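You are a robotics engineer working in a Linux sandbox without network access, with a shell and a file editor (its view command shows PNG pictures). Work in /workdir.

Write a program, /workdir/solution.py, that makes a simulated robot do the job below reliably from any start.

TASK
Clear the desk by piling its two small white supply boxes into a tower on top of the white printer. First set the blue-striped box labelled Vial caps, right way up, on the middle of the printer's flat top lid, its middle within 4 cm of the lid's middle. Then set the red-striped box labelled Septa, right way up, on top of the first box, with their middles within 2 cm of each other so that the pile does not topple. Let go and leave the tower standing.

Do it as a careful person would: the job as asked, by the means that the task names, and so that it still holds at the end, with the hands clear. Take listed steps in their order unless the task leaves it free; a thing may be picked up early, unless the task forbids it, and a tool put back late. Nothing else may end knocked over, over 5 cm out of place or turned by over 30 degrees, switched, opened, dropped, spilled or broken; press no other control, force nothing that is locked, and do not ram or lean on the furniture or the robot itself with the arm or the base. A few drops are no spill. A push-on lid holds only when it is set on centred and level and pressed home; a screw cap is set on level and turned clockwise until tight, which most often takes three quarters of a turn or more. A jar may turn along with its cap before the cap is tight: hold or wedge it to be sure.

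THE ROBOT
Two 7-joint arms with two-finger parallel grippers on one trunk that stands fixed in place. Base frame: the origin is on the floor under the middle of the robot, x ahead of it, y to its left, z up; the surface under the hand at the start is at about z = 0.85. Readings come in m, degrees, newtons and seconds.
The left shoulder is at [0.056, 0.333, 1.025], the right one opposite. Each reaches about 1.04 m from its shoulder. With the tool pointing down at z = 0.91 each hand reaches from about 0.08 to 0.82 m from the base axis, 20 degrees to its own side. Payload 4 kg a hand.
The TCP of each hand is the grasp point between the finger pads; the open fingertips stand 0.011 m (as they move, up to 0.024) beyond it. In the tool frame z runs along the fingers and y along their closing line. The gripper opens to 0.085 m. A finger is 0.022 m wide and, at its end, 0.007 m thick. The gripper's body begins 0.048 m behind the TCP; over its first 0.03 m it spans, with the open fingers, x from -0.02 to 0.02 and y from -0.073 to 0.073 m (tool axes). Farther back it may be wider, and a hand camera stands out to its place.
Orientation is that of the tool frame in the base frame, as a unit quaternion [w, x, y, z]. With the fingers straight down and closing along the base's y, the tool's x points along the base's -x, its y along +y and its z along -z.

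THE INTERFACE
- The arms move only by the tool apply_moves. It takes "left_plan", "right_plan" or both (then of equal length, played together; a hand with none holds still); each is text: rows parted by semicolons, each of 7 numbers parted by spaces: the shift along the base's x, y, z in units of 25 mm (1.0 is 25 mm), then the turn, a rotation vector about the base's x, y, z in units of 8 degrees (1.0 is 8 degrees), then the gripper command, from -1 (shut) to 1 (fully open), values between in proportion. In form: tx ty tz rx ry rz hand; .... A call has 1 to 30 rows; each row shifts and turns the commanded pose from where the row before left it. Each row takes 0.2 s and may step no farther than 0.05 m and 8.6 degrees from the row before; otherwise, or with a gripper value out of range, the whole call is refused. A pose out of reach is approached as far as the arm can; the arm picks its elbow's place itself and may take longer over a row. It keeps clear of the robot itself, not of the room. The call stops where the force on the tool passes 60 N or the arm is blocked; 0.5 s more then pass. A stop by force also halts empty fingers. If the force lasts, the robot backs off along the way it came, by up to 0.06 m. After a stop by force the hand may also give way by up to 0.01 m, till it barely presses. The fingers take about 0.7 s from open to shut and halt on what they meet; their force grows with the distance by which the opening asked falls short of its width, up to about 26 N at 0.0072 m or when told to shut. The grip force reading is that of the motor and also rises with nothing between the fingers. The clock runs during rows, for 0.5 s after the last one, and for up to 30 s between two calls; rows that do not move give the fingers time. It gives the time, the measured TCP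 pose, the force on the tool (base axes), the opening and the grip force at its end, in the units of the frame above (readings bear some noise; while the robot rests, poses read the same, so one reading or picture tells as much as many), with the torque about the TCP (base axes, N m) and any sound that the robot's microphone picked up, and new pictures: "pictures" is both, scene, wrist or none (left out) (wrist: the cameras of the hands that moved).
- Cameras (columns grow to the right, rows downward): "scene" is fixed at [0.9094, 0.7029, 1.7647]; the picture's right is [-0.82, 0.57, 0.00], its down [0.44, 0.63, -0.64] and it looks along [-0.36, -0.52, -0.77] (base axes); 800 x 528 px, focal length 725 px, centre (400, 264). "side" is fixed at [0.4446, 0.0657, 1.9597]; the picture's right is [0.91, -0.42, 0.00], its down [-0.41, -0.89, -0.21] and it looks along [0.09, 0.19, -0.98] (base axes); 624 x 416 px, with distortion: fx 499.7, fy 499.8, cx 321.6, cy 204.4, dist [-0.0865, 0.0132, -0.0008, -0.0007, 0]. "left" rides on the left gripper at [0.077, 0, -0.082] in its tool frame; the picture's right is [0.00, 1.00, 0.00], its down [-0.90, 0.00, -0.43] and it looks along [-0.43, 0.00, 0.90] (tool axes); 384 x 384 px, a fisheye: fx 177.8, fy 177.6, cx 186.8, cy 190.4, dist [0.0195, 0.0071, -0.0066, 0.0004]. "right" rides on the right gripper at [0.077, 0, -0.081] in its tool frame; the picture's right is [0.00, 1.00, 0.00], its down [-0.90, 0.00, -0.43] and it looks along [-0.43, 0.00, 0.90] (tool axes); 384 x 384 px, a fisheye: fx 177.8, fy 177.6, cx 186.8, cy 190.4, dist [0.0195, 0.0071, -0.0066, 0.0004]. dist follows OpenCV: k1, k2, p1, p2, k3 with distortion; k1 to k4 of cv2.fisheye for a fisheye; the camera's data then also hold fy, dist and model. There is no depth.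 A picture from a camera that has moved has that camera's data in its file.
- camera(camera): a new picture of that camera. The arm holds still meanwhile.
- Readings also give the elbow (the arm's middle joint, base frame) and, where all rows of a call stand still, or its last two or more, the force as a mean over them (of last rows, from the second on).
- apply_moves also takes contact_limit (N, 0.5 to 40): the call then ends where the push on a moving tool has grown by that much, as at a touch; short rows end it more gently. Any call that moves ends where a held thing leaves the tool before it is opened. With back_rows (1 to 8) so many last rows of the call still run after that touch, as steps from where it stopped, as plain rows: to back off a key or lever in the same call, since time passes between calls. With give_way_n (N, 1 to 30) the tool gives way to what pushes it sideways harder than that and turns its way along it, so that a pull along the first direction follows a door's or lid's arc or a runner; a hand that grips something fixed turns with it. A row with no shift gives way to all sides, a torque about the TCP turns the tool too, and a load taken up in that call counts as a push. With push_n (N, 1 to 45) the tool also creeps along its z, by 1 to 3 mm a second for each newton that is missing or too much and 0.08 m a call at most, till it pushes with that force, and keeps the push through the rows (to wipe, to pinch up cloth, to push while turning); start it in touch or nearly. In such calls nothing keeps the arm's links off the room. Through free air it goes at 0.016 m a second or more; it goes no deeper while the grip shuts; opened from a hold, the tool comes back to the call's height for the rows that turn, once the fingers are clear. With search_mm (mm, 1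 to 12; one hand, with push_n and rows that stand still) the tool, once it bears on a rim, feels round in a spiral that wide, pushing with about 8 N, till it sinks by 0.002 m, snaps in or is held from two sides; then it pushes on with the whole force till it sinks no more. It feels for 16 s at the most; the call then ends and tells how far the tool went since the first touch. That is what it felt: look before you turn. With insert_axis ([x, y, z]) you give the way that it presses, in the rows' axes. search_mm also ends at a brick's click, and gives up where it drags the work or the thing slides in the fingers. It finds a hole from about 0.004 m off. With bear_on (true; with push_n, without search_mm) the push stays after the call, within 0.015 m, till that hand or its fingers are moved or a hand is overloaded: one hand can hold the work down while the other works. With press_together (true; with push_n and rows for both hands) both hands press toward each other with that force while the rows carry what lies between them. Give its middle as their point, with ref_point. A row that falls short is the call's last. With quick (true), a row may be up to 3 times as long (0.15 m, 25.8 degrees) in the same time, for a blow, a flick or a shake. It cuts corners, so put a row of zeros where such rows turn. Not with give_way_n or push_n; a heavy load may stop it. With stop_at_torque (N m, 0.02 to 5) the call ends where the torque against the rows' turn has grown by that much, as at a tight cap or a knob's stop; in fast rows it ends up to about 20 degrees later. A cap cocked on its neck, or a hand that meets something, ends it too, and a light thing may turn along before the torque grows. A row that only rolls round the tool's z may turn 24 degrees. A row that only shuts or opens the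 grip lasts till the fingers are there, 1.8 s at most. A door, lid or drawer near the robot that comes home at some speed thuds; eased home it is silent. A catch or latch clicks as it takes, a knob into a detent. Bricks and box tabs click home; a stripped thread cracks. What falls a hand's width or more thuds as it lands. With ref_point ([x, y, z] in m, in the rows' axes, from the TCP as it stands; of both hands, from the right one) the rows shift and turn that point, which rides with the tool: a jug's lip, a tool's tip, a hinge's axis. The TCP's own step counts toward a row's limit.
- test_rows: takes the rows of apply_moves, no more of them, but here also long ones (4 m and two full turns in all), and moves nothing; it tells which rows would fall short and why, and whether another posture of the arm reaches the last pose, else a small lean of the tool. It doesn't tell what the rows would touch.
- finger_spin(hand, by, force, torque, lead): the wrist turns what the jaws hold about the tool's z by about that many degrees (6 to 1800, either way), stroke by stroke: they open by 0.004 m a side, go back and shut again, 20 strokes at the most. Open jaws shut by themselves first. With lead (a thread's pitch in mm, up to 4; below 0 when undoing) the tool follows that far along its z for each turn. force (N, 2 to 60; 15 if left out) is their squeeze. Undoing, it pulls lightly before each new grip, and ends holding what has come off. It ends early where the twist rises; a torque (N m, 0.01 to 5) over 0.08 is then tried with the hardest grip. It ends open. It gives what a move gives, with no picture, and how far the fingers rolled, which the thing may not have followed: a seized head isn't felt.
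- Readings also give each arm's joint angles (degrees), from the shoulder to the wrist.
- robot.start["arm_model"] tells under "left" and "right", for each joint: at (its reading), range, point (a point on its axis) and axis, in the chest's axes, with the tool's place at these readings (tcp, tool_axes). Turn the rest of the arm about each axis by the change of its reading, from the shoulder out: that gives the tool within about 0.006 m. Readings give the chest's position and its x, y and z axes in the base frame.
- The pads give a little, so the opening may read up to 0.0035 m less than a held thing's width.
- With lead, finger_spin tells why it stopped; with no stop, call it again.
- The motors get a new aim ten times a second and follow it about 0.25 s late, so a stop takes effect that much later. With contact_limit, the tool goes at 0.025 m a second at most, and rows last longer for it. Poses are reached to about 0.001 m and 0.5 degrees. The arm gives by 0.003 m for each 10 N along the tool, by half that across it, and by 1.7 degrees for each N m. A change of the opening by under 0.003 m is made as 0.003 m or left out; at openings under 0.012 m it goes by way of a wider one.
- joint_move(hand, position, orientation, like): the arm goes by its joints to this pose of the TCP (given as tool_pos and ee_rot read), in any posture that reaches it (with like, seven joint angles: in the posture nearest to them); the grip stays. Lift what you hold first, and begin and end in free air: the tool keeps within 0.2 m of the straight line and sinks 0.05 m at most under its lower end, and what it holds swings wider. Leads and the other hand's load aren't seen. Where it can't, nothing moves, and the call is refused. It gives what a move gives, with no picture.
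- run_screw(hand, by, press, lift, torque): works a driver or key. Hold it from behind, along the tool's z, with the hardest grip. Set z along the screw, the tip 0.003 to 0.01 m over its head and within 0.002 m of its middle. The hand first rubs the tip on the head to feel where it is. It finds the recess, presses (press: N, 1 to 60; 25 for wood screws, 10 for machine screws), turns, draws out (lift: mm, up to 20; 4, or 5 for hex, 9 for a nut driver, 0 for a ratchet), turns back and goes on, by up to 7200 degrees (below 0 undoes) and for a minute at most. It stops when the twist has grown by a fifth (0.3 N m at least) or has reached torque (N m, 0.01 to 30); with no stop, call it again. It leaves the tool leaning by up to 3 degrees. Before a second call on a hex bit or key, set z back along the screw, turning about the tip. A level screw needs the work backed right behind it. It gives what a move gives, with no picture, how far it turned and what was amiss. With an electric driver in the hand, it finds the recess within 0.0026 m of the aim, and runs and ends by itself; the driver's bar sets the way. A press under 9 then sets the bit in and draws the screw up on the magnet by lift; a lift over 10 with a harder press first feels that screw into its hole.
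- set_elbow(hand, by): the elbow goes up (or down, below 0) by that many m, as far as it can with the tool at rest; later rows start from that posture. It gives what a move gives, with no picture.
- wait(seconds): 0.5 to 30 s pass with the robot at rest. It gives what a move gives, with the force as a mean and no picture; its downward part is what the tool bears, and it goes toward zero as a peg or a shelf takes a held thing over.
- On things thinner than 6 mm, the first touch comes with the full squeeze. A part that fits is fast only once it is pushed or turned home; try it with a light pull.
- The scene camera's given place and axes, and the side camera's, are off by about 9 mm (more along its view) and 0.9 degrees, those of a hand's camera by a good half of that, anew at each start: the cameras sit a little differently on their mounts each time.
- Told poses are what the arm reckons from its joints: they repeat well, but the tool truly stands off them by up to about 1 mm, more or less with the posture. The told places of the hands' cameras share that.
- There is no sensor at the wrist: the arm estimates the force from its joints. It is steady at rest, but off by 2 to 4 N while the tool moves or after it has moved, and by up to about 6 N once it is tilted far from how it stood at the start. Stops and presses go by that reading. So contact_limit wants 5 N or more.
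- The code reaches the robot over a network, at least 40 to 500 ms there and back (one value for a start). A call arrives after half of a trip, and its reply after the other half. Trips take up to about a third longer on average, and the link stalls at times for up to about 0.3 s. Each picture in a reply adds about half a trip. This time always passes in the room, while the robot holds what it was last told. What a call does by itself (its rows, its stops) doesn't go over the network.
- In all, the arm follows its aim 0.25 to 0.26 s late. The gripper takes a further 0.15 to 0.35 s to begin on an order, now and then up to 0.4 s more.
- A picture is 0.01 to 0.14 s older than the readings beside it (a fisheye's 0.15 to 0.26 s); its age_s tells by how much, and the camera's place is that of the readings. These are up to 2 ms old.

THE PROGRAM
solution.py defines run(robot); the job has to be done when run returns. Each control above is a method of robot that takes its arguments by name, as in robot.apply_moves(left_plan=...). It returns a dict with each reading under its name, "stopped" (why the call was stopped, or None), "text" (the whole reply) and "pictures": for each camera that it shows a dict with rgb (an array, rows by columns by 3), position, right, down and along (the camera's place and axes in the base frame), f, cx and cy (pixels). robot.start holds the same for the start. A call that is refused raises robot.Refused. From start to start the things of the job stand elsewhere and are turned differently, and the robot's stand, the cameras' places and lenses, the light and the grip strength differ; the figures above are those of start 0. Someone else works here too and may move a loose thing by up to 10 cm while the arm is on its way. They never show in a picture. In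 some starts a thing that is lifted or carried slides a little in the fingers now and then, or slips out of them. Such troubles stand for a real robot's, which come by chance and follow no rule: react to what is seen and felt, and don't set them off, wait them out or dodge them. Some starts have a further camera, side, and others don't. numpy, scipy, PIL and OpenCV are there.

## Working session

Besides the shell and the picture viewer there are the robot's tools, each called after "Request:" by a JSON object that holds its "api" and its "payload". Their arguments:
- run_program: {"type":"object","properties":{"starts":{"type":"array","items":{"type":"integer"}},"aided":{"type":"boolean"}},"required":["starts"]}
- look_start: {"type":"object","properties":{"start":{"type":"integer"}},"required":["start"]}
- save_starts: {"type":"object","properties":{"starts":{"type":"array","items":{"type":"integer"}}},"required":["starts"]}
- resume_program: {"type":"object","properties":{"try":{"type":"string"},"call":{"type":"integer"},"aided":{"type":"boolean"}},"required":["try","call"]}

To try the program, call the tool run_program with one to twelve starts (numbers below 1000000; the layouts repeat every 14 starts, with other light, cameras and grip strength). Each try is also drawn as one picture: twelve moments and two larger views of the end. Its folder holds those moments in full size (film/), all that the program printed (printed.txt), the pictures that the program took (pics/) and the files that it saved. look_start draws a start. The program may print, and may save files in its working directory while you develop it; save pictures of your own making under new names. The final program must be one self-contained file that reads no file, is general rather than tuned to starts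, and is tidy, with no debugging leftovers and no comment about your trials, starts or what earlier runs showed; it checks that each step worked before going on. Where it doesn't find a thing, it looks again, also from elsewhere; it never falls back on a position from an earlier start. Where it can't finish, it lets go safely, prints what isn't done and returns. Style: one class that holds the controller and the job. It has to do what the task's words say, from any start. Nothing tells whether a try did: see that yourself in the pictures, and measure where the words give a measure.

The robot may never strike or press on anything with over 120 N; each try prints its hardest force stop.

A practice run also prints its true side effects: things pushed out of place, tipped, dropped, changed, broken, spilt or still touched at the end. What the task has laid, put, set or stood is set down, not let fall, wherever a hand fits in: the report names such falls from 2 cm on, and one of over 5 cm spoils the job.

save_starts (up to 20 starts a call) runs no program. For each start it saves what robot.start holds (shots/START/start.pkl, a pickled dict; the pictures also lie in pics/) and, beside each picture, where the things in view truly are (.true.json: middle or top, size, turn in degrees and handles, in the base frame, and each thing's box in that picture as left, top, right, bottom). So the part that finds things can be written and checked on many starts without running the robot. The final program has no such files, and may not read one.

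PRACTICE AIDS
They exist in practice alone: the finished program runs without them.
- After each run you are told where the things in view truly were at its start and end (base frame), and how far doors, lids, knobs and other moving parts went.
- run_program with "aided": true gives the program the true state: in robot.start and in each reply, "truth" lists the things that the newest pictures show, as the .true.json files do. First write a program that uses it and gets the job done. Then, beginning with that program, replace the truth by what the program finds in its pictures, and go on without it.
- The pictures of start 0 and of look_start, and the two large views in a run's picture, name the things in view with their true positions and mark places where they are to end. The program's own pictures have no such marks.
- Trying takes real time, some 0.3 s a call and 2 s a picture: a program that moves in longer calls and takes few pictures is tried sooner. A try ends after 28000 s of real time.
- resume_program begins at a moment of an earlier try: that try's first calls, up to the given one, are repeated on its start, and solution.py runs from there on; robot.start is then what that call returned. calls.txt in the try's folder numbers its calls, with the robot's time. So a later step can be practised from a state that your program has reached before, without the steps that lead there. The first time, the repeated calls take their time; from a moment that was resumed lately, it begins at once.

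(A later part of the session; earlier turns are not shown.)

Request:
{"api": "run_program", "payload": {"starts": [100,101,102,103,104,105,106,107,108,109,110,111]}}

```text
start 100: the program ran to its end; ended at 117 s after 56 calls; force stops 0; side effects: none; picture: runs/011_start100/film.png
truly, at the start (base frame, m): vial cap box middle [0.299, 0.588, 0.875], turned 58.0 degrees; printer top top [0.805, 0.362, 1.028], turned -90.0 degrees; septa box middle [0.326, 0.283, 0.872], turned 158.0 degrees; tablet jar cap middle [0.61, 0.03, 0.917], turned -85.0 degrees; bottle-top dispenser piston middle [0.77, -0.09, 1.143], slid to -0.0 (shut 0.0, open 0.02); tablet jar middle [0.61, 0.03, 0.886], turned -85.0 degrees; printer test key middle [0.74, 0.219, 1.03], slid to -0.0 (shut 0.0, open 0.002); counting dish middle [0.555, -0.15, 0.859], turned -90.0 degrees; headspace vial middle [0.57, -0.238, 0.892], turned -90.0 degrees; printer power switch middle [0.679, 0.219, 0.914], turned to 36.0 degrees (shut 0.0, open 36.0); bottle-top dispenser middle [0.736, -0.09, 0.975], turned -90.0 degrees; computer mouse middle [0.525, 0.637, 0.872], turned -85.0 degrees; headspace vial middle [0.57, -0.286, 0.892], turned -90.0 degrees; mouse mat middle [0.545, 0.62, 0.851], turned -92.0 degrees; crimp vial cap middle [0.57, -0.334, 0.926], turned -90.0 degrees
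truly, at the end (base frame, m): vial cap box middle [0.8, 0.36, 1.053], turned -178.0 degrees; printer top top [0.805, 0.362, 1.028], turned -90.0 degrees; septa box middle [0.801, 0.36, 1.1], turned -88.0 degrees; printer test key middle [0.74, 0.219, 1.03], slid to -0.0 (shut 0.0, open 0.002); crimp vial cap middle [0.57, -0.334, 0.926], turned -90.0 degrees; printer lid middle [0.79, 0.362, 1.014], turned to -0.0 degrees (shut 0.0, open 100.0); headspace vial middle [0.57, -0.238, 0.892], turned -90.0 degrees; headspace vial middle [0.57, -0.286, 0.892], turned -90.0 degrees; printer power switch middle [0.679, 0.219, 0.914], turned to 36.0 degrees (shut 0.0, open 36.0); crimp vial middle [0.57, -0.334, 0.89], turned -90.0 degrees; paper stack middle [0.66, 0.362, 0.861], turned -90.0 degrees; headspace rack middle [0.57, -0.31, 0.867], turned -90.0 degrees; counting dish middle [0.555, -0.15, 0.859], turned -90.0 degrees; printer middle [0.698, 0.362, 0.939], turned -90.0 degrees; bottle-top dispenser piston middle [0.77, -0.09, 1.143], slid to -0.0 (shut 0.0, open 0.02); centrifuge tube middle [0.57, -0.506, 0.911], turned -90.0 degrees
truly, parts that move: bottle-top dispenser piston slides from 0 (shut) to 20 (open) mm: -0 at the start, -0 to -0 on the way, -0 at the end; printer test key slides from 0 (shut) to 2 (open) mm: -0 at the start, -0 to -0 on the way, -0 at the end; printer power switch turns from 0 (shut) to 36 (open) degrees: 36 at the start, 36 to 36 on the way, 36 at the end; printer lid turns from 0 (shut) to 100 (open) degrees: -0 at the start, -0 to -0 on the way, -0 at the end; keyboard print key slides from 0 (shut) to 2 (open) mm: -0 at the start, -0 to -0 on the way, -0 at the end; keyboard stop key slides from 0 (shut) to 2 (open) mm: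 -0 at the start, -0 to -0 on the way, -0 at the end; keyboard run key slides from 0 (shut) to 2 (open) mm: -0 at the start, -0 to -0 on the way, -0 at the end; instrument bench seventh top drawer slides from 0 (shut) to 380 (open) mm: 0 at the start, 0 to 0 on the way, 0 at the end
Taking the Vial caps box to the printer.
Taking the Septa box to the printer.
The tower stands on the printer.

start 101: the program ran to its end; ended at 125 s after 54 calls; force stops 0; side effects: none; picture: runs/011_start101/film.png
truly, at the start (base frame, m): vial cap box middle [0.359, 0.431, 0.875], turned -177.0 degrees; printer top top [0.855, 0.262, 1.028], turned -90.0 degrees; septa box middle [0.434, 0.186, 0.872], turned -101.0 degrees; tablet jar cap middle [0.66, -0.07, 0.917], turned -85.0 degrees; tablet jar middle [0.66, -0.07, 0.886], turned -85.0 degrees; printer test key middle [0.79, 0.119, 1.03], slid to -0.0 (shut 0.0, open 0.002); bottle-top dispenser piston middle [0.82, -0.19, 1.143], slid to -0.0 (shut 0.0, open 0.02); counting dish middle [0.605, -0.25, 0.859], turned -90.0 degrees
truly, at the end (base frame, m): vial cap box middle [0.847, 0.263, 1.053], turned -4.0 degrees; printer top top [0.855, 0.262, 1.028], turned -90.0 degrees; septa box middle [0.848, 0.263, 1.1], turned -5.0 degrees; printer test key middle [0.79, 0.119, 1.03], slid to -0.0 (shut 0.0, open 0.002); printer lid middle [0.84, 0.262, 1.014], turned to -0.0 degrees (shut 0.0, open 100.0); paper stack middle [0.71, 0.262, 0.861], turned -90.0 degrees; printer power switch middle [0.729, 0.119, 0.914], turned to 36.0 degrees (shut 0.0, open 36.0); headspace vial middle [0.62, -0.338, 0.892], turned -90.0 degrees; crimp vial cap middle [0.62, -0.434, 0.926], turned -90.0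 degrees; counting dish middle [0.605, -0.25, 0.859], turned -90.0 degrees; headspace vial middle [0.62, -0.386, 0.892], turned -90.0 degrees; printer middle [0.748, 0.262, 0.939], turned -90.0 degrees; computer mouse middle [0.575, 0.537, 0.872], turned -85.0 degrees; mouse mat middle [0.595, 0.52, 0.851], turned -92.0 degrees; tablet jar cap middle [0.66, -0.07, 0.917], turned -85.0 degrees; crimp vial middle [0.62, -0.434, 0.89], turned -90.0 degrees
truly, parts that move: printer test key slides from 0 (shut) to 2 (open) mm: -0 at the start, -0 to -0 on the way, -0 at the end; bottle-top dispenser piston slides from 0 (shut) to 20 (open) mm: -0 at the start, -0 to -0 on the way, -0 at the end; printer lid turns from 0 (shut) to 100 (open) degrees: -0 at the start, -0 to -0 on the way, -0 at the end; printer power switch turns from 0 (shut) to 36 (open) degrees: 36 at the start, 36 to 36 on the way, 36 at the end; keyboard print key slides from 0 (shut) to 2 (open) mm: -0 at the start, -0 to -0 on the way, -0 at the end; keyboard stop key slides from 0 (shut) to 2 (open) mm: -0 at the start, -0 to -0 on the way, -0 at the end
Taking the Vial caps box to the printer.
Taking the Septa box to the printer.
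The tower stands on the printer.

start 102: the program ran to its end; ended at 109 s after 52 calls; force stops 0; side effects: none; picture: runs/011_start102/film.png
truly, at the start (base frame, m): vial cap box middle [0.543, 0.391, 0.875], turned -101.0 degrees; printer top top [0.955, 0.262, 1.028], turned -90.0 degrees; septa box middle [0.491, 0.202, 0.872], turned -83.0 degrees
truly, at the end (base frame, m): vial cap box middle [0.949, 0.262, 1.053], turned 176.0 degrees; printer top top [0.955, 0.262, 1.028], turned -90.0 degrees; septa box middle [0.948, 0.26, 1.1], turned -4.0 degrees; printer test key middle [0.89, 0.119, 1.03], slid to -0.0 (shut 0.0, open 0.002); printer lid middle [0.94, 0.262, 1.014], turned to -0.0 degrees (shut 0.0, open 100.0); paper stack middle [0.81, 0.262, 0.861], turned -90.0 degrees; printer power switch middle [0.829, 0.119, 0.914], turned to 36.0 degrees (shut 0.0, open 36.0); printer middle [0.848, 0.262, 0.939], turned -90.0 degrees; computer mouse middle [0.675, 0.537, 0.872], turned -85.0 degrees; mouse mat middle [0.695, 0.52, 0.851], turned -92.0 degrees
truly, parts that move: printer test key slides from 0 (shut) to 2 (open) mm: -0 at the start, -0 to -0 on the way, -0 at the end; printer lid turns from 0 (shut) to 100 (open) degrees: -0 at the start, -0 to -0 on the way, -0 at the end; printer power switch turns from 0 (shut) to 36 (open) degrees: 36 at the start, 36 to 36 on the way, 36 at the end; instrument bench seventh top drawer slides from 0 (shut) to 380 (open) mm: 0 at the start, 0 to 0 on the way, 0 at the end; keyboard print key slides from 0 (shut) to 2 (open) mm: -0 at the start, -0 to -0 on the way, -0 at the end; instrument bench seventh medium drawer slides from 0 (shut) to 380 (open) mm: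 0 at the start, 0 to 0 on the way, 0 at the end
Taking the Vial caps box to the printer.
Taking the Septa box to the printer.
The tower stands on the printer.

start 103: the program ran to its end; ended at 145 s after 73 calls; force stops 0; side effects: none; picture: runs/011_start103/film.png
truly, at the start (base frame, m): vial cap box middle [0.482, 0.344, 0.875], turned -145.0 degrees; printer top top [0.905, 0.262, 1.028], turned -90.0 degrees; septa box middle [0.427, 0.197, 0.872], turned -180.0 degrees
truly, at the end (base frame, m): vial cap box middle [0.899, 0.261, 1.053], turned 175.0 degrees; printer top top [0.905, 0.262, 1.028], turned -90.0 degrees; septa box middle [0.899, 0.261, 1.1], turned -95.0 degrees; printer test key middle [0.84, 0.119, 1.03], slid to -0.0 (shut 0.0, open 0.002); printer lid middle [0.89, 0.262, 1.014], turned to -0.0 degrees (shut 0.0, open 100.0); paper stack middle [0.76, 0.262, 0.861], turned -90.0 degrees; printer power switch middle [0.779, 0.119, 0.914], turned to 36.0 degrees (shut 0.0, open 36.0); printer middle [0.798, 0.262, 0.939], turned -90.0 degrees; computer mouse middle [0.625, 0.537, 0.872], turned -85.0 degrees; headspace vial middle [0.67, -0.338, 0.892], turned -90.0 degrees; mouse mat middle [0.645, 0.52, 0.851], turned -92.0 degrees; crimp vial cap middle [0.67, -0.434, 0.926], turned -90.0 degrees; counting dish middle [0.655, -0.25, 0.859], turned -90.0 degrees; headspace vial middle [0.67, -0.386, 0.892], turned -90.0 degrees
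truly, parts that move: printer test key slides from 0 (shut) to 2 (open) mm: -0 at the start, -0 to -0 on the way, -0 at the end; printer lid turns from 0 (shut) to 100 (open) degrees: -0 at the start, -0 to -0 on the way, -0 at the end; printer power switch turns from 0 (shut) to 36 (open) degrees: 36 at the start, 36 to 36 on the way, 36 at the end; keyboard print key slides from 0 (shut) to 2 (open) mm: -0 at the start, -0 to -0 on the way, -0 at the end; instrument bench seventh medium drawer slides from 0 (shut) to 380 (open) mm: 0 at the start, 0 to 0 on the way, 0 at the end
Taking the Vial caps box to a handier place on the desk.
Taking the Vial caps box to the printer.
Taking the Septa box to the printer.
The tower stands on the printer.

start 104: the program ran to its end; ended at 101 s after 54 calls; force stops 0; side effects: none; picture: runs/011_start104/film.png
truly, at the start (base frame, m): vial cap box middle [0.482, 0.462, 0.875], turned 155.0 degrees; printer top top [0.955, 0.312, 1.028], turned -90.0 degrees; septa box middle [0.476, 0.277, 0.872], turned 14.0 degrees
truly, at the end (base frame, m): vial cap box middle [0.949, 0.311, 1.053], turned 179.0 degrees; printer top top [0.955, 0.312, 1.028], turned -90.0 degrees; septa box middle [0.95, 0.311, 1.1], turned 89.0 degrees; printer test key middle [0.89, 0.169, 1.03], slid to -0.0 (shut 0.0, open 0.002); printer lid middle [0.94, 0.312, 1.014], turned to -0.0 degrees (shut 0.0, open 100.0); printer power switch middle [0.829, 0.169, 0.914], turned to 36.0 degrees (shut 0.0, open 36.0); paper stack middle [0.81, 0.312, 0.861], turned -90.0 degrees; printer middle [0.848, 0.312, 0.939], turned -90.0 degrees; computer mouse middle [0.675, 0.587, 0.872], turned -85.0 degrees; mouse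 mat middle [0.695, 0.57, 0.851], turned -92.0 degrees; crimp vial cap middle [0.72, -0.384, 0.926], turned -90.0 degrees; headspace vial middle [0.72, -0.288, 0.892], turned -90.0 degrees; tablet jar cap middle [0.76, -0.02, 0.917], turned -85.0 degrees
truly, parts that move: printer test key slides from 0 (shut) to 2 (open) mm: -0 at the start, -0 to -0 on the way, -0 at the end; printer lid turns from 0 (shut) to 100 (open) degrees: -0 at the start, -0 to -0 on the way, -0 at the end; printer power switch turns from 0 (shut) to 36 (open) degrees: 36 at the start, 36 to 36 on the way, 36 at the end; instrument bench seventh top drawer slides from 0 (shut) to 380 (open) mm: 0 at the start, 0 to 0 on the way, 0 at the end; keyboard print key slides from 0 (shut) to 2 (open) mm: -0 at the start, -0 to -0 on the way, -0 at the end; keyboard stop key slides from 0 (shut) to 2 (open) mm: -0 at the start, -0 to -0 on the way, -0 at the end; instrument bench seventh medium drawer slides from 0 (shut) to 380 (open) mm: 0 at the start, 0 to 0 on the way, 0 at the end
Taking the Vial caps box to the printer.
Taking the Septa box to the printer.
The tower stands on the printer.

start 105: the program ran to its end; ended at 163 s after 72 calls; force stops 0; side effects: none; picture: runs/011_start105/film.png
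truly, at the start (base frame, m): vial cap box middle [0.441, 0.461, 0.875], turned 171.0 degrees; printer top top [0.905, 0.262, 1.028], turned -90.0 degrees; septa box middle [0.386, 0.177, 0.872], turned -140.0 degrees; tablet jar cap middle [0.71, -0.07, 0.917], turned -85.0 degrees; tablet jar middle [0.71, -0.07, 0.886], turned -85.0 degrees; printer test key middle [0.84, 0.119, 1.03], slid to -0.0 (shut 0.0, open 0.002); printer power switch middle [0.779, 0.119, 0.914], turned to 36.0 degrees (shut 0.0, open 36.0); computer mouse middle [0.625, 0.537, 0.872], turned -85.0 degrees
truly, at the end (base frame, m): vial cap box middle [0.9, 0.262, 1.053], turned -5.0 degrees; printer top top [0.905, 0.262, 1.028], turned -90.0 degrees; septa box middle [0.9, 0.262, 1.1], turned -5.0 degrees; printer test key middle [0.84, 0.119, 1.03], slid to -0.0 (shut 0.0, open 0.002); printer lid middle [0.89, 0.262, 1.014], turned to -0.0 degrees (shut 0.0, open 100.0); paper stack middle [0.76, 0.262, 0.861], turned -90.0 degrees; printer power switch middle [0.779, 0.119, 0.914], turned to 36.0 degrees (shut 0.0, open 36.0); printer middle [0.798, 0.262, 0.939], turned -90.0 degrees; computer mouse middle [0.625, 0.537, 0.872], turned -85.0 degrees; headspace vial middle [0.67, -0.338, 0.892], turned -90.0 degrees; mouse mat middle [0.645, 0.52, 0.851], turned -92.0 degrees; crimp vial cap middle [0.67, -0.434, 0.926], turned -90.0 degrees; counting dish middle [0.655, -0.25, 0.859], turned -90.0 degrees; headspace vial middle [0.67, -0.386, 0.892], turned -90.0 degrees
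truly, parts that move: printer test key slides from 0 (shut) to 2 (open) mm: -0 at the start, -0 to -0 on the way, -0 at the end; printer power switch turns from 0 (shut) to 36 (open) degrees: 36 at the start, 36 to 36 on the way, 36 at the end; printer lid turns from 0 (shut) to 100 (open) degrees: -0 at the start, -0 to -0 on the way, -0 at the end; keyboard print key slides from 0 (shut) to 2 (open) mm: -0 at the start, -0 to -0 on the way, -0 at the end; keyboard stop key slides from 0 (shut) to 2 (open) mm: -0 at the start, -0 to -0 on the way, -0 at the end; instrument bench seventh top drawer slides from 0 (shut) to 380 (open) mm: 0 at the start, 0 to 0 on the way, 0 at the end; keyboard run key slides from 0 (shut) to 2 (open) mm: -0 at the start, -0 to -0 on the way, -0 at the end; instrument bench seventh medium drawer slides from 0 (shut) to 380 (open) mm: 0 at the start, 0 to 0 on the way, 0 at the end
Taking the Vial caps box to a handier place on the desk.
Taking the Vial caps box to the printer.
Taking the Septa box to the printer.
The tower stands on the printer.

start 106: the program ran to its end; ended at 144 s after 75 calls; force stops 0; side effects: none; picture: runs/011_start106/film.png
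truly, at the start (base frame, m): vial cap box middle [0.419, 0.397, 0.875], turned 28.0 degrees; printer top top [0.905, 0.262, 1.028], turned -90.0 degrees; septa box middle [0.491, 0.208, 0.872], turned 177.0 degrees
truly, at the end (base frame, m): vial cap box middle [0.898, 0.265, 1.053], turned -4.0 degrees; printer top top [0.905, 0.262, 1.028], turned -90.0 degrees; septa box middle [0.898, 0.265, 1.1], turned -95.0 degrees; printer test key middle [0.84, 0.119, 1.03], slid to -0.0 (shut 0.0, open 0.002); printer lid middle [0.89, 0.262, 1.014], turned to -0.0 degrees (shut 0.0, open 100.0); paper stack middle [0.76, 0.262, 0.861], turned -90.0 degrees; printer power switch middle [0.779, 0.119, 0.914], turned to 36.0 degrees (shut 0.0, open 36.0); printer middle [0.798, 0.262, 0.939], turned -90.0 degrees; computer mouse middle [0.625, 0.537, 0.872], turned -85.0 degrees; mouse mat middle [0.645, 0.52, 0.851], turned -92.0 degrees; headspace vial middle [0.67, -0.338, 0.892], turned -90.0 degrees; crimp vial cap middle [0.67, -0.434, 0.926], turned -90.0 degrees; counting dish middle [0.655, -0.25, 0.859], turned -90.0 degrees; headspace vial middle [0.67, -0.386, 0.892], turned -90.0 degrees
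truly, parts that move: printer test key slides from 0 (shut) to 2 (open) mm: -0 at the start, -0 to -0 on the way, -0 at the end; printer lid turns from 0 (shut) to 100 (open) degrees: -0 at the start, -0 to -0 on the way, -0 at the end; printer power switch turns from 0 (shut) to 36 (open) degrees: 36 at the start, 36 to 36 on the way, 36 at the end; keyboard print key slides from 0 (shut) to 2 (open) mm: -0 at the start, -0 to -0 on the way, -0 at the end; instrument bench seventh medium drawer slides from 0 (shut) to 380 (open) mm: 0 at the start, 0 to 0 on the way, 0 at the end
Taking the Vial caps box to a handier place on the desk.
Taking the Vial caps box to the printer.
Taking the Septa box to the printer.
The tower stands on the printer.

start 107: the program ran to its end; ended at 138 s after 60 calls; force stops 0; side effects: none; picture: runs/011_start107/film.png
truly, at the start (base frame, m): vial cap box middle [0.44, 0.367, 0.875], turned -85.0 degrees; printer top top [0.905, 0.262, 1.028], turned -90.0 degrees; septa box middle [0.443, 0.245, 0.872], turned 82.0 degrees; tablet jar cap middle [0.71, -0.07, 0.917], turned -85.0 degrees; tablet jar middle [0.71, -0.07, 0.886], turned -85.0 degrees; printer test key middle [0.84, 0.119, 1.03], slid to -0.0 (shut 0.0, open 0.002); printer power switch middle [0.779, 0.119, 0.914], turned to 36.0 degrees (shut 0.0, open 36.0)
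truly, at the end (base frame, m): vial cap box middle [0.898, 0.262, 1.053], turned 175.0 degrees; printer top top [0.905, 0.262, 1.028], turned -90.0 degrees; septa box middle [0.897, 0.262, 1.1], turned 175.0 degrees; printer test key middle [0.84, 0.119, 1.03], slid to -0.0 (shut 0.0, open 0.002); printer lid middle [0.89, 0.262, 1.014], turned to -0.0 degrees (shut 0.0, open 100.0); paper stack middle [0.76, 0.262, 0.861], turned -90.0 degrees; printer power switch middle [0.779, 0.119, 0.914], turned to 36.0 degrees (shut 0.0, open 36.0); printer middle [0.798, 0.262, 0.939], turned -90.0 degrees; computer mouse middle [0.625, 0.537, 0.872], turned -85.0 degrees; mouse mat middle [0.645, 0.52, 0.851], turned -92.0 degrees; headspace vial middle [0.67, -0.338, 0.892], turned -90.0 degrees; crimp vial cap middle [0.67, -0.434, 0.926], turned -90.0 degrees; counting dish middle [0.655, -0.25, 0.859], turned -90.0 degrees; headspace vial middle [0.67, -0.386, 0.892], turned -90.0 degrees
truly, parts that move: printer test key slides from 0 (shut) to 2 (open) mm: -0 at the start, -0 to -0 on the way, -0 at the end; printer power switch turns from 0 (shut) to 36 (open) degrees: 36 at the start, 36 to 36 on the way, 36 at the end; printer lid turns from 0 (shut) to 100 (open) degrees: -0 at the start, -0 to -0 on the way, -0 at the end; keyboard print key slides from 0 (shut) to 2 (open) mm: -0 at the start, -0 to -0 on the way, -0 at the end
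Taking the Vial caps box to the printer.
Setback: the Vial caps box is no longer where it was.
Taking the Vial caps box to the printer.
Taking the Septa box to the printer.
The tower stands on the printer.

start 108: the program ran to its end; ended at 126 s after 63 calls; force stops 0; side effects: none; picture: runs/011_start108/film.png
truly, at the start (base frame, m): vial cap box middle [0.4, 0.506, 0.875], turned 146.0 degrees; printer top top [0.905, 0.262, 1.028], turned -90.0 degrees; septa box middle [0.511, 0.227, 0.872], turned 103.0 degrees; tablet jar cap middle [0.71, -0.07, 0.917], turned -85.0 degrees; tablet jar middle [0.71, -0.07, 0.886], turned -85.0 degrees; printer test key middle [0.84, 0.119, 1.03], slid to -0.0 (shut 0.0, open 0.002); printer power switch middle [0.779, 0.119, 0.914], turned to 36.0 degrees (shut 0.0, open 36.0)
truly, at the end (base frame, m): vial cap box middle [0.899, 0.26, 1.053], turned -5.0 degrees; printer top top [0.905, 0.262, 1.028], turned -90.0 degrees; septa box middle [0.9, 0.259, 1.1], turned 175.0 degrees; printer test key middle [0.84, 0.119, 1.03], slid to -0.0 (shut 0.0, open 0.002); printer lid middle [0.89, 0.262, 1.014], turned to -0.0 degrees (shut 0.0, open 100.0); paper stack middle [0.76, 0.262, 0.861], turned -90.0 degrees; printer power switch middle [0.779, 0.119, 0.914], turned to 36.0 degrees (shut 0.0, open 36.0); printer middle [0.798, 0.262, 0.939], turned -90.0 degrees; computer mouse middle [0.625, 0.537, 0.872], turned -85.0 degrees; mouse mat middle [0.645, 0.52, 0.851], turned -92.0 degrees; headspace vial middle [0.67, -0.338, 0.892], turned -90.0 degrees; crimp vial cap middle [0.67, -0.434, 0.926], turned -90.0 degrees; counting dish middle [0.655, -0.25, 0.859], turned -90.0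 degrees; headspace vial middle [0.67, -0.386, 0.892], turned -90.0 degrees
truly, parts that move: printer test key slides from 0 (shut) to 2 (open) mm: -0 at the start, -0 to -0 on the way, -0 at the end; printer power switch turns from 0 (shut) to 36 (open) degrees: 36 at the start, 36 to 36 on the way, 36 at the end; printer lid turns from 0 (shut) to 100 (open) degrees: -0 at the start, -0 to -0 on the way, -0 at the end; keyboard print key slides from 0 (shut) to 2 (open) mm: -0 at the start, -0 to -0 on the way, -0 at the end; keyboard stop key slides from 0 (shut) to 2 (open) mm: -0 at the start, -0 to -0 on the way, -0 at the end; keyboard run key slides from 0 (shut) to 2 (open) mm: -0 at the start, -0 to -0 on the way, -0 at the end
Taking the Vial caps box to the printer.
Setback: the Vial caps box is no longer where it was.
Taking the Vial caps box to the printer.
Taking the Septa box to the printer.
The tower stands on the printer.

start 109: the program ran to its end; ended at 112 s after 54 calls; force stops 0; side effects: none; picture: runs/011_start109/film.png
truly, at the start (base frame, m): vial cap box middle [0.425, 0.331, 0.875], turned -83.0 degrees; printer top top [0.855, 0.262, 1.028], turned -90.0 degrees; septa box middle [0.434, 0.215, 0.872], turned 139.0 degrees; computer mouse middle [0.575, 0.537, 0.872], turned -85.0 degrees; tablet jar cap middle [0.66, -0.07, 0.917], turned -85.0 degrees; mouse mat middle [0.595, 0.52, 0.851], turned -92.0 degrees; tablet jar middle [0.66, -0.07, 0.886], turned -85.0 degrees
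truly, at the end (base frame, m): vial cap box middle [0.845, 0.262, 1.053], turned 174.0 degrees; printer top top [0.855, 0.262, 1.028], turned -90.0 degrees; septa box middle [0.844, 0.262, 1.1], turned -96.0 degrees; printer test key middle [0.79, 0.119, 1.03], slid to -0.0 (shut 0.0, open 0.002); printer lid middle [0.84, 0.262, 1.014], turned to -0.0 degrees (shut 0.0, open 100.0); paper stack middle [0.71, 0.262, 0.861], turned -90.0 degrees; printer power switch middle [0.729, 0.119, 0.914], turned to 36.0 degrees (shut 0.0, open 36.0); toner cartridge middle [0.85, 0.262, 0.971], turned -90.0 degrees; headspace vial middle [0.62, -0.338, 0.892], turned -90.0 degrees; crimp vial cap middle [0.62, -0.434, 0.926], turned -90.0 degrees; counting dish middle [0.605, -0.25, 0.859], turned -90.0 degrees; headspace vial middle [0.62, -0.386, 0.892], turned -90.0 degrees; printer middle [0.748, 0.262, 0.939], turned -90.0 degrees; computer mouse middle [0.575, 0.537, 0.872], turned -85.0 degrees; mouse mat middle [0.595, 0.52, 0.851], turned -92.0 degrees; tablet jar cap middle [0.66, -0.07, 0.917], turned -85.0 degrees
truly, parts that move: bottle-top dispenser piston slides from 0 (shut) to 20 (open) mm: -0 at the start, -0 to -0 on the way, -0 at the end; printer lid turns from 0 (shut) to 100 (open) degrees: -0 at the start, -0 to -0 on the way, -0 at the end; printer test key slides from 0 (shut) to 2 (open) mm: -0 at the start, -0 to -0 on the way, -0 at the end; printer power switch turns from 0 (shut) to 36 (open) degrees: 36 at the start, 36 to 36 on the way, 36 at the end
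Taking the Vial caps box to the printer.
Taking the Septa box to the printer.
The tower stands on the printer.

start 110: the program ran to its end; ended at 104 s after 54 calls; force stops 0; side effects: none; picture: runs/011_start110/film.png
truly, at the start (base frame, m): vial cap box middle [0.427, 0.466, 0.875], turned -111.0 degrees; printer top top [0.905, 0.312, 1.028], turned -90.0 degrees; septa box middle [0.428, 0.281, 0.872], turned 72.0 degrees; tablet jar cap middle [0.71, -0.02, 0.917], turned -85.0 degrees
truly, at the end (base frame, m): vial cap box middle [0.895, 0.314, 1.053], turned -1.0 degrees; printer top top [0.905, 0.312, 1.028], turned -90.0 degrees; septa box middle [0.896, 0.314, 1.1], turned 179.0 degrees; printer test key middle [0.84, 0.169, 1.03], slid to -0.0 (shut 0.0, open 0.002); printer lid middle [0.89, 0.312, 1.014], turned to -0.0 degrees (shut 0.0, open 100.0); printer power switch middle [0.779, 0.169, 0.914], turned to 36.0 degrees (shut 0.0, open 36.0); paper stack middle [0.76, 0.312, 0.861], turned -90.0 degrees; crimp vial cap middle [0.67, -0.384, 0.926], turned -90.0 degrees; printer middle [0.798, 0.312, 0.939], turned -90.0 degrees; headspace vial middle [0.67, -0.288, 0.892], turned -90.0 degrees; headspace vial middle [0.67, -0.336, 0.892], turned -90.0 degrees; computer mouse middle [0.625, 0.587, 0.872], turned -85.0 degrees; mouse mat middle [0.645, 0.57, 0.851], turned -92.0 degrees; counting dish middle [0.655, -0.2, 0.859], turned -90.0 degrees; crimp vial middle [0.67, -0.384, 0.89], turned -90.0 degrees; headspace rack middle [0.67, -0.36, 0.867], turned -90.0 degrees
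truly, parts that move: printer test key slides from 0 (shut) to 2 (open) mm: -0 at the start, -0 to -0 on the way, -0 at the end; printer lid turns from 0 (shut) to 100 (open) degrees: -0 at the start, -0 to -0 on the way, -0 at the end; printer power switch turns from 0 (shut) to 36 (open) degrees: 36 at the start, 36 to 36 on the way, 36 at the end; keyboard print key slides from 0 (shut) to 2 (open) mm: -0 at the start, -0 to -0 on the way, -0 at the end; keyboard stop key slides from 0 (shut) to 2 (open) mm: -0 at the start, -0 to -0 on the way, -0 at the end; instrument bench seventh medium drawer slides from 0 (shut) to 380 (open) mm: 0 at the start, 0 to 0 on the way, 0 at the end
Taking the Vial caps box to the printer.
Taking the Septa box to the printer.
The tower stands on the printer.

start 111: the program ran to its end; ended at 99 s after 52 calls; force stops 0; side effects: none; picture: runs/011_start111/film.png
truly, at the start (base frame, m): vial cap box middle [0.356, 0.44, 0.875], turned 62.0 degrees; printer top top [0.855, 0.262, 1.028], turned -90.0 degrees; septa box middle [0.42, 0.187, 0.872], turned -9.0 degrees; tablet jar cap middle [0.66, -0.07, 0.917], turned -85.0 degrees; tablet jar middle [0.66, -0.07, 0.886], turned -85.0 degrees; printer test key middle [0.79, 0.119, 1.03], slid to -0.0 (shut 0.0, open 0.002); printer power switch middle [0.729, 0.119, 0.914], turned to 36.0 degrees (shut 0.0, open 36.0); bottle-top dispenser piston middle [0.82, -0.19, 1.143], slid to -0.0 (shut 0.0, open 0.02); computer mouse middle [0.575, 0.537, 0.872], turned -85.0 degrees; mouse mat middle [0.595, 0.52, 0.851], turned -92.0 degrees
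truly, at the end (base frame, m): vial cap box middle [0.847, 0.259, 1.053], turned 175.0 degrees; printer top top [0.855, 0.262, 1.028], turned -90.0 degrees; septa box middle [0.849, 0.259, 1.1], turned 84.0 degrees; printer test key middle [0.79, 0.119, 1.03], slid to -0.0 (shut 0.0, open 0.002); printer lid middle [0.84, 0.262, 1.014], turned to -0.0 degrees (shut 0.0, open 100.0); paper stack middle [0.71, 0.262, 0.861], turned -90.0 degrees; printer power switch middle [0.729, 0.119, 0.914], turned to 36.0 degrees (shut 0.0, open 36.0); headspace vial middle [0.62, -0.338, 0.892], turned -90.0 degrees; crimp vial cap middle [0.62, -0.434, 0.926], turned -90.0 degrees; counting dish middle [0.605, -0.25, 0.859], turned -90.0 degrees; headspace vial middle [0.62, -0.386, 0.892], turned -90.0 degrees; printer middle [0.748, 0.262, 0.939], turned -90.0 degrees; computer mouse middle [0.575, 0.537, 0.872], turned -85.0 degrees; mouse mat middle [0.595, 0.52, 0.851], turned -92.0 degrees; tablet jar cap middle [0.66, -0.07, 0.917], turned -85.0 degrees; crimp vial middle [0.62, -0.434, 0.89], turned -90.0 degrees
truly, parts that move: printer test key slides from 0 (shut) to 2 (open) mm: -0 at the start, -0 to -0 on the way, -0 at the end; printer power switch turns from 0 (shut) to 36 (open) degrees: 36 at the start, 36 to 36 on the way, 36 at the end; bottle-top dispenser piston slides from 0 (shut) to 20 (open) mm: -0 at the start, -0 to -0 on the way, -0 at the end; printer lid turns from 0 (shut) to 100 (open) degrees: -0 at the start, -0 to -0 on the way, -0 at the end; keyboard print key slides from 0 (shut) to 2 (open) mm: -0 at the start, -0 to -0 on the way, -0 at the end; keyboard stop key slides from 0 (shut) to 2 (open) mm: -0 at the start, -0 to -0 on the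 way, -0 at the end
Taking the Vial caps box to the printer.
Taking the Septa box to the printer.
The tower stands on the printer.
```

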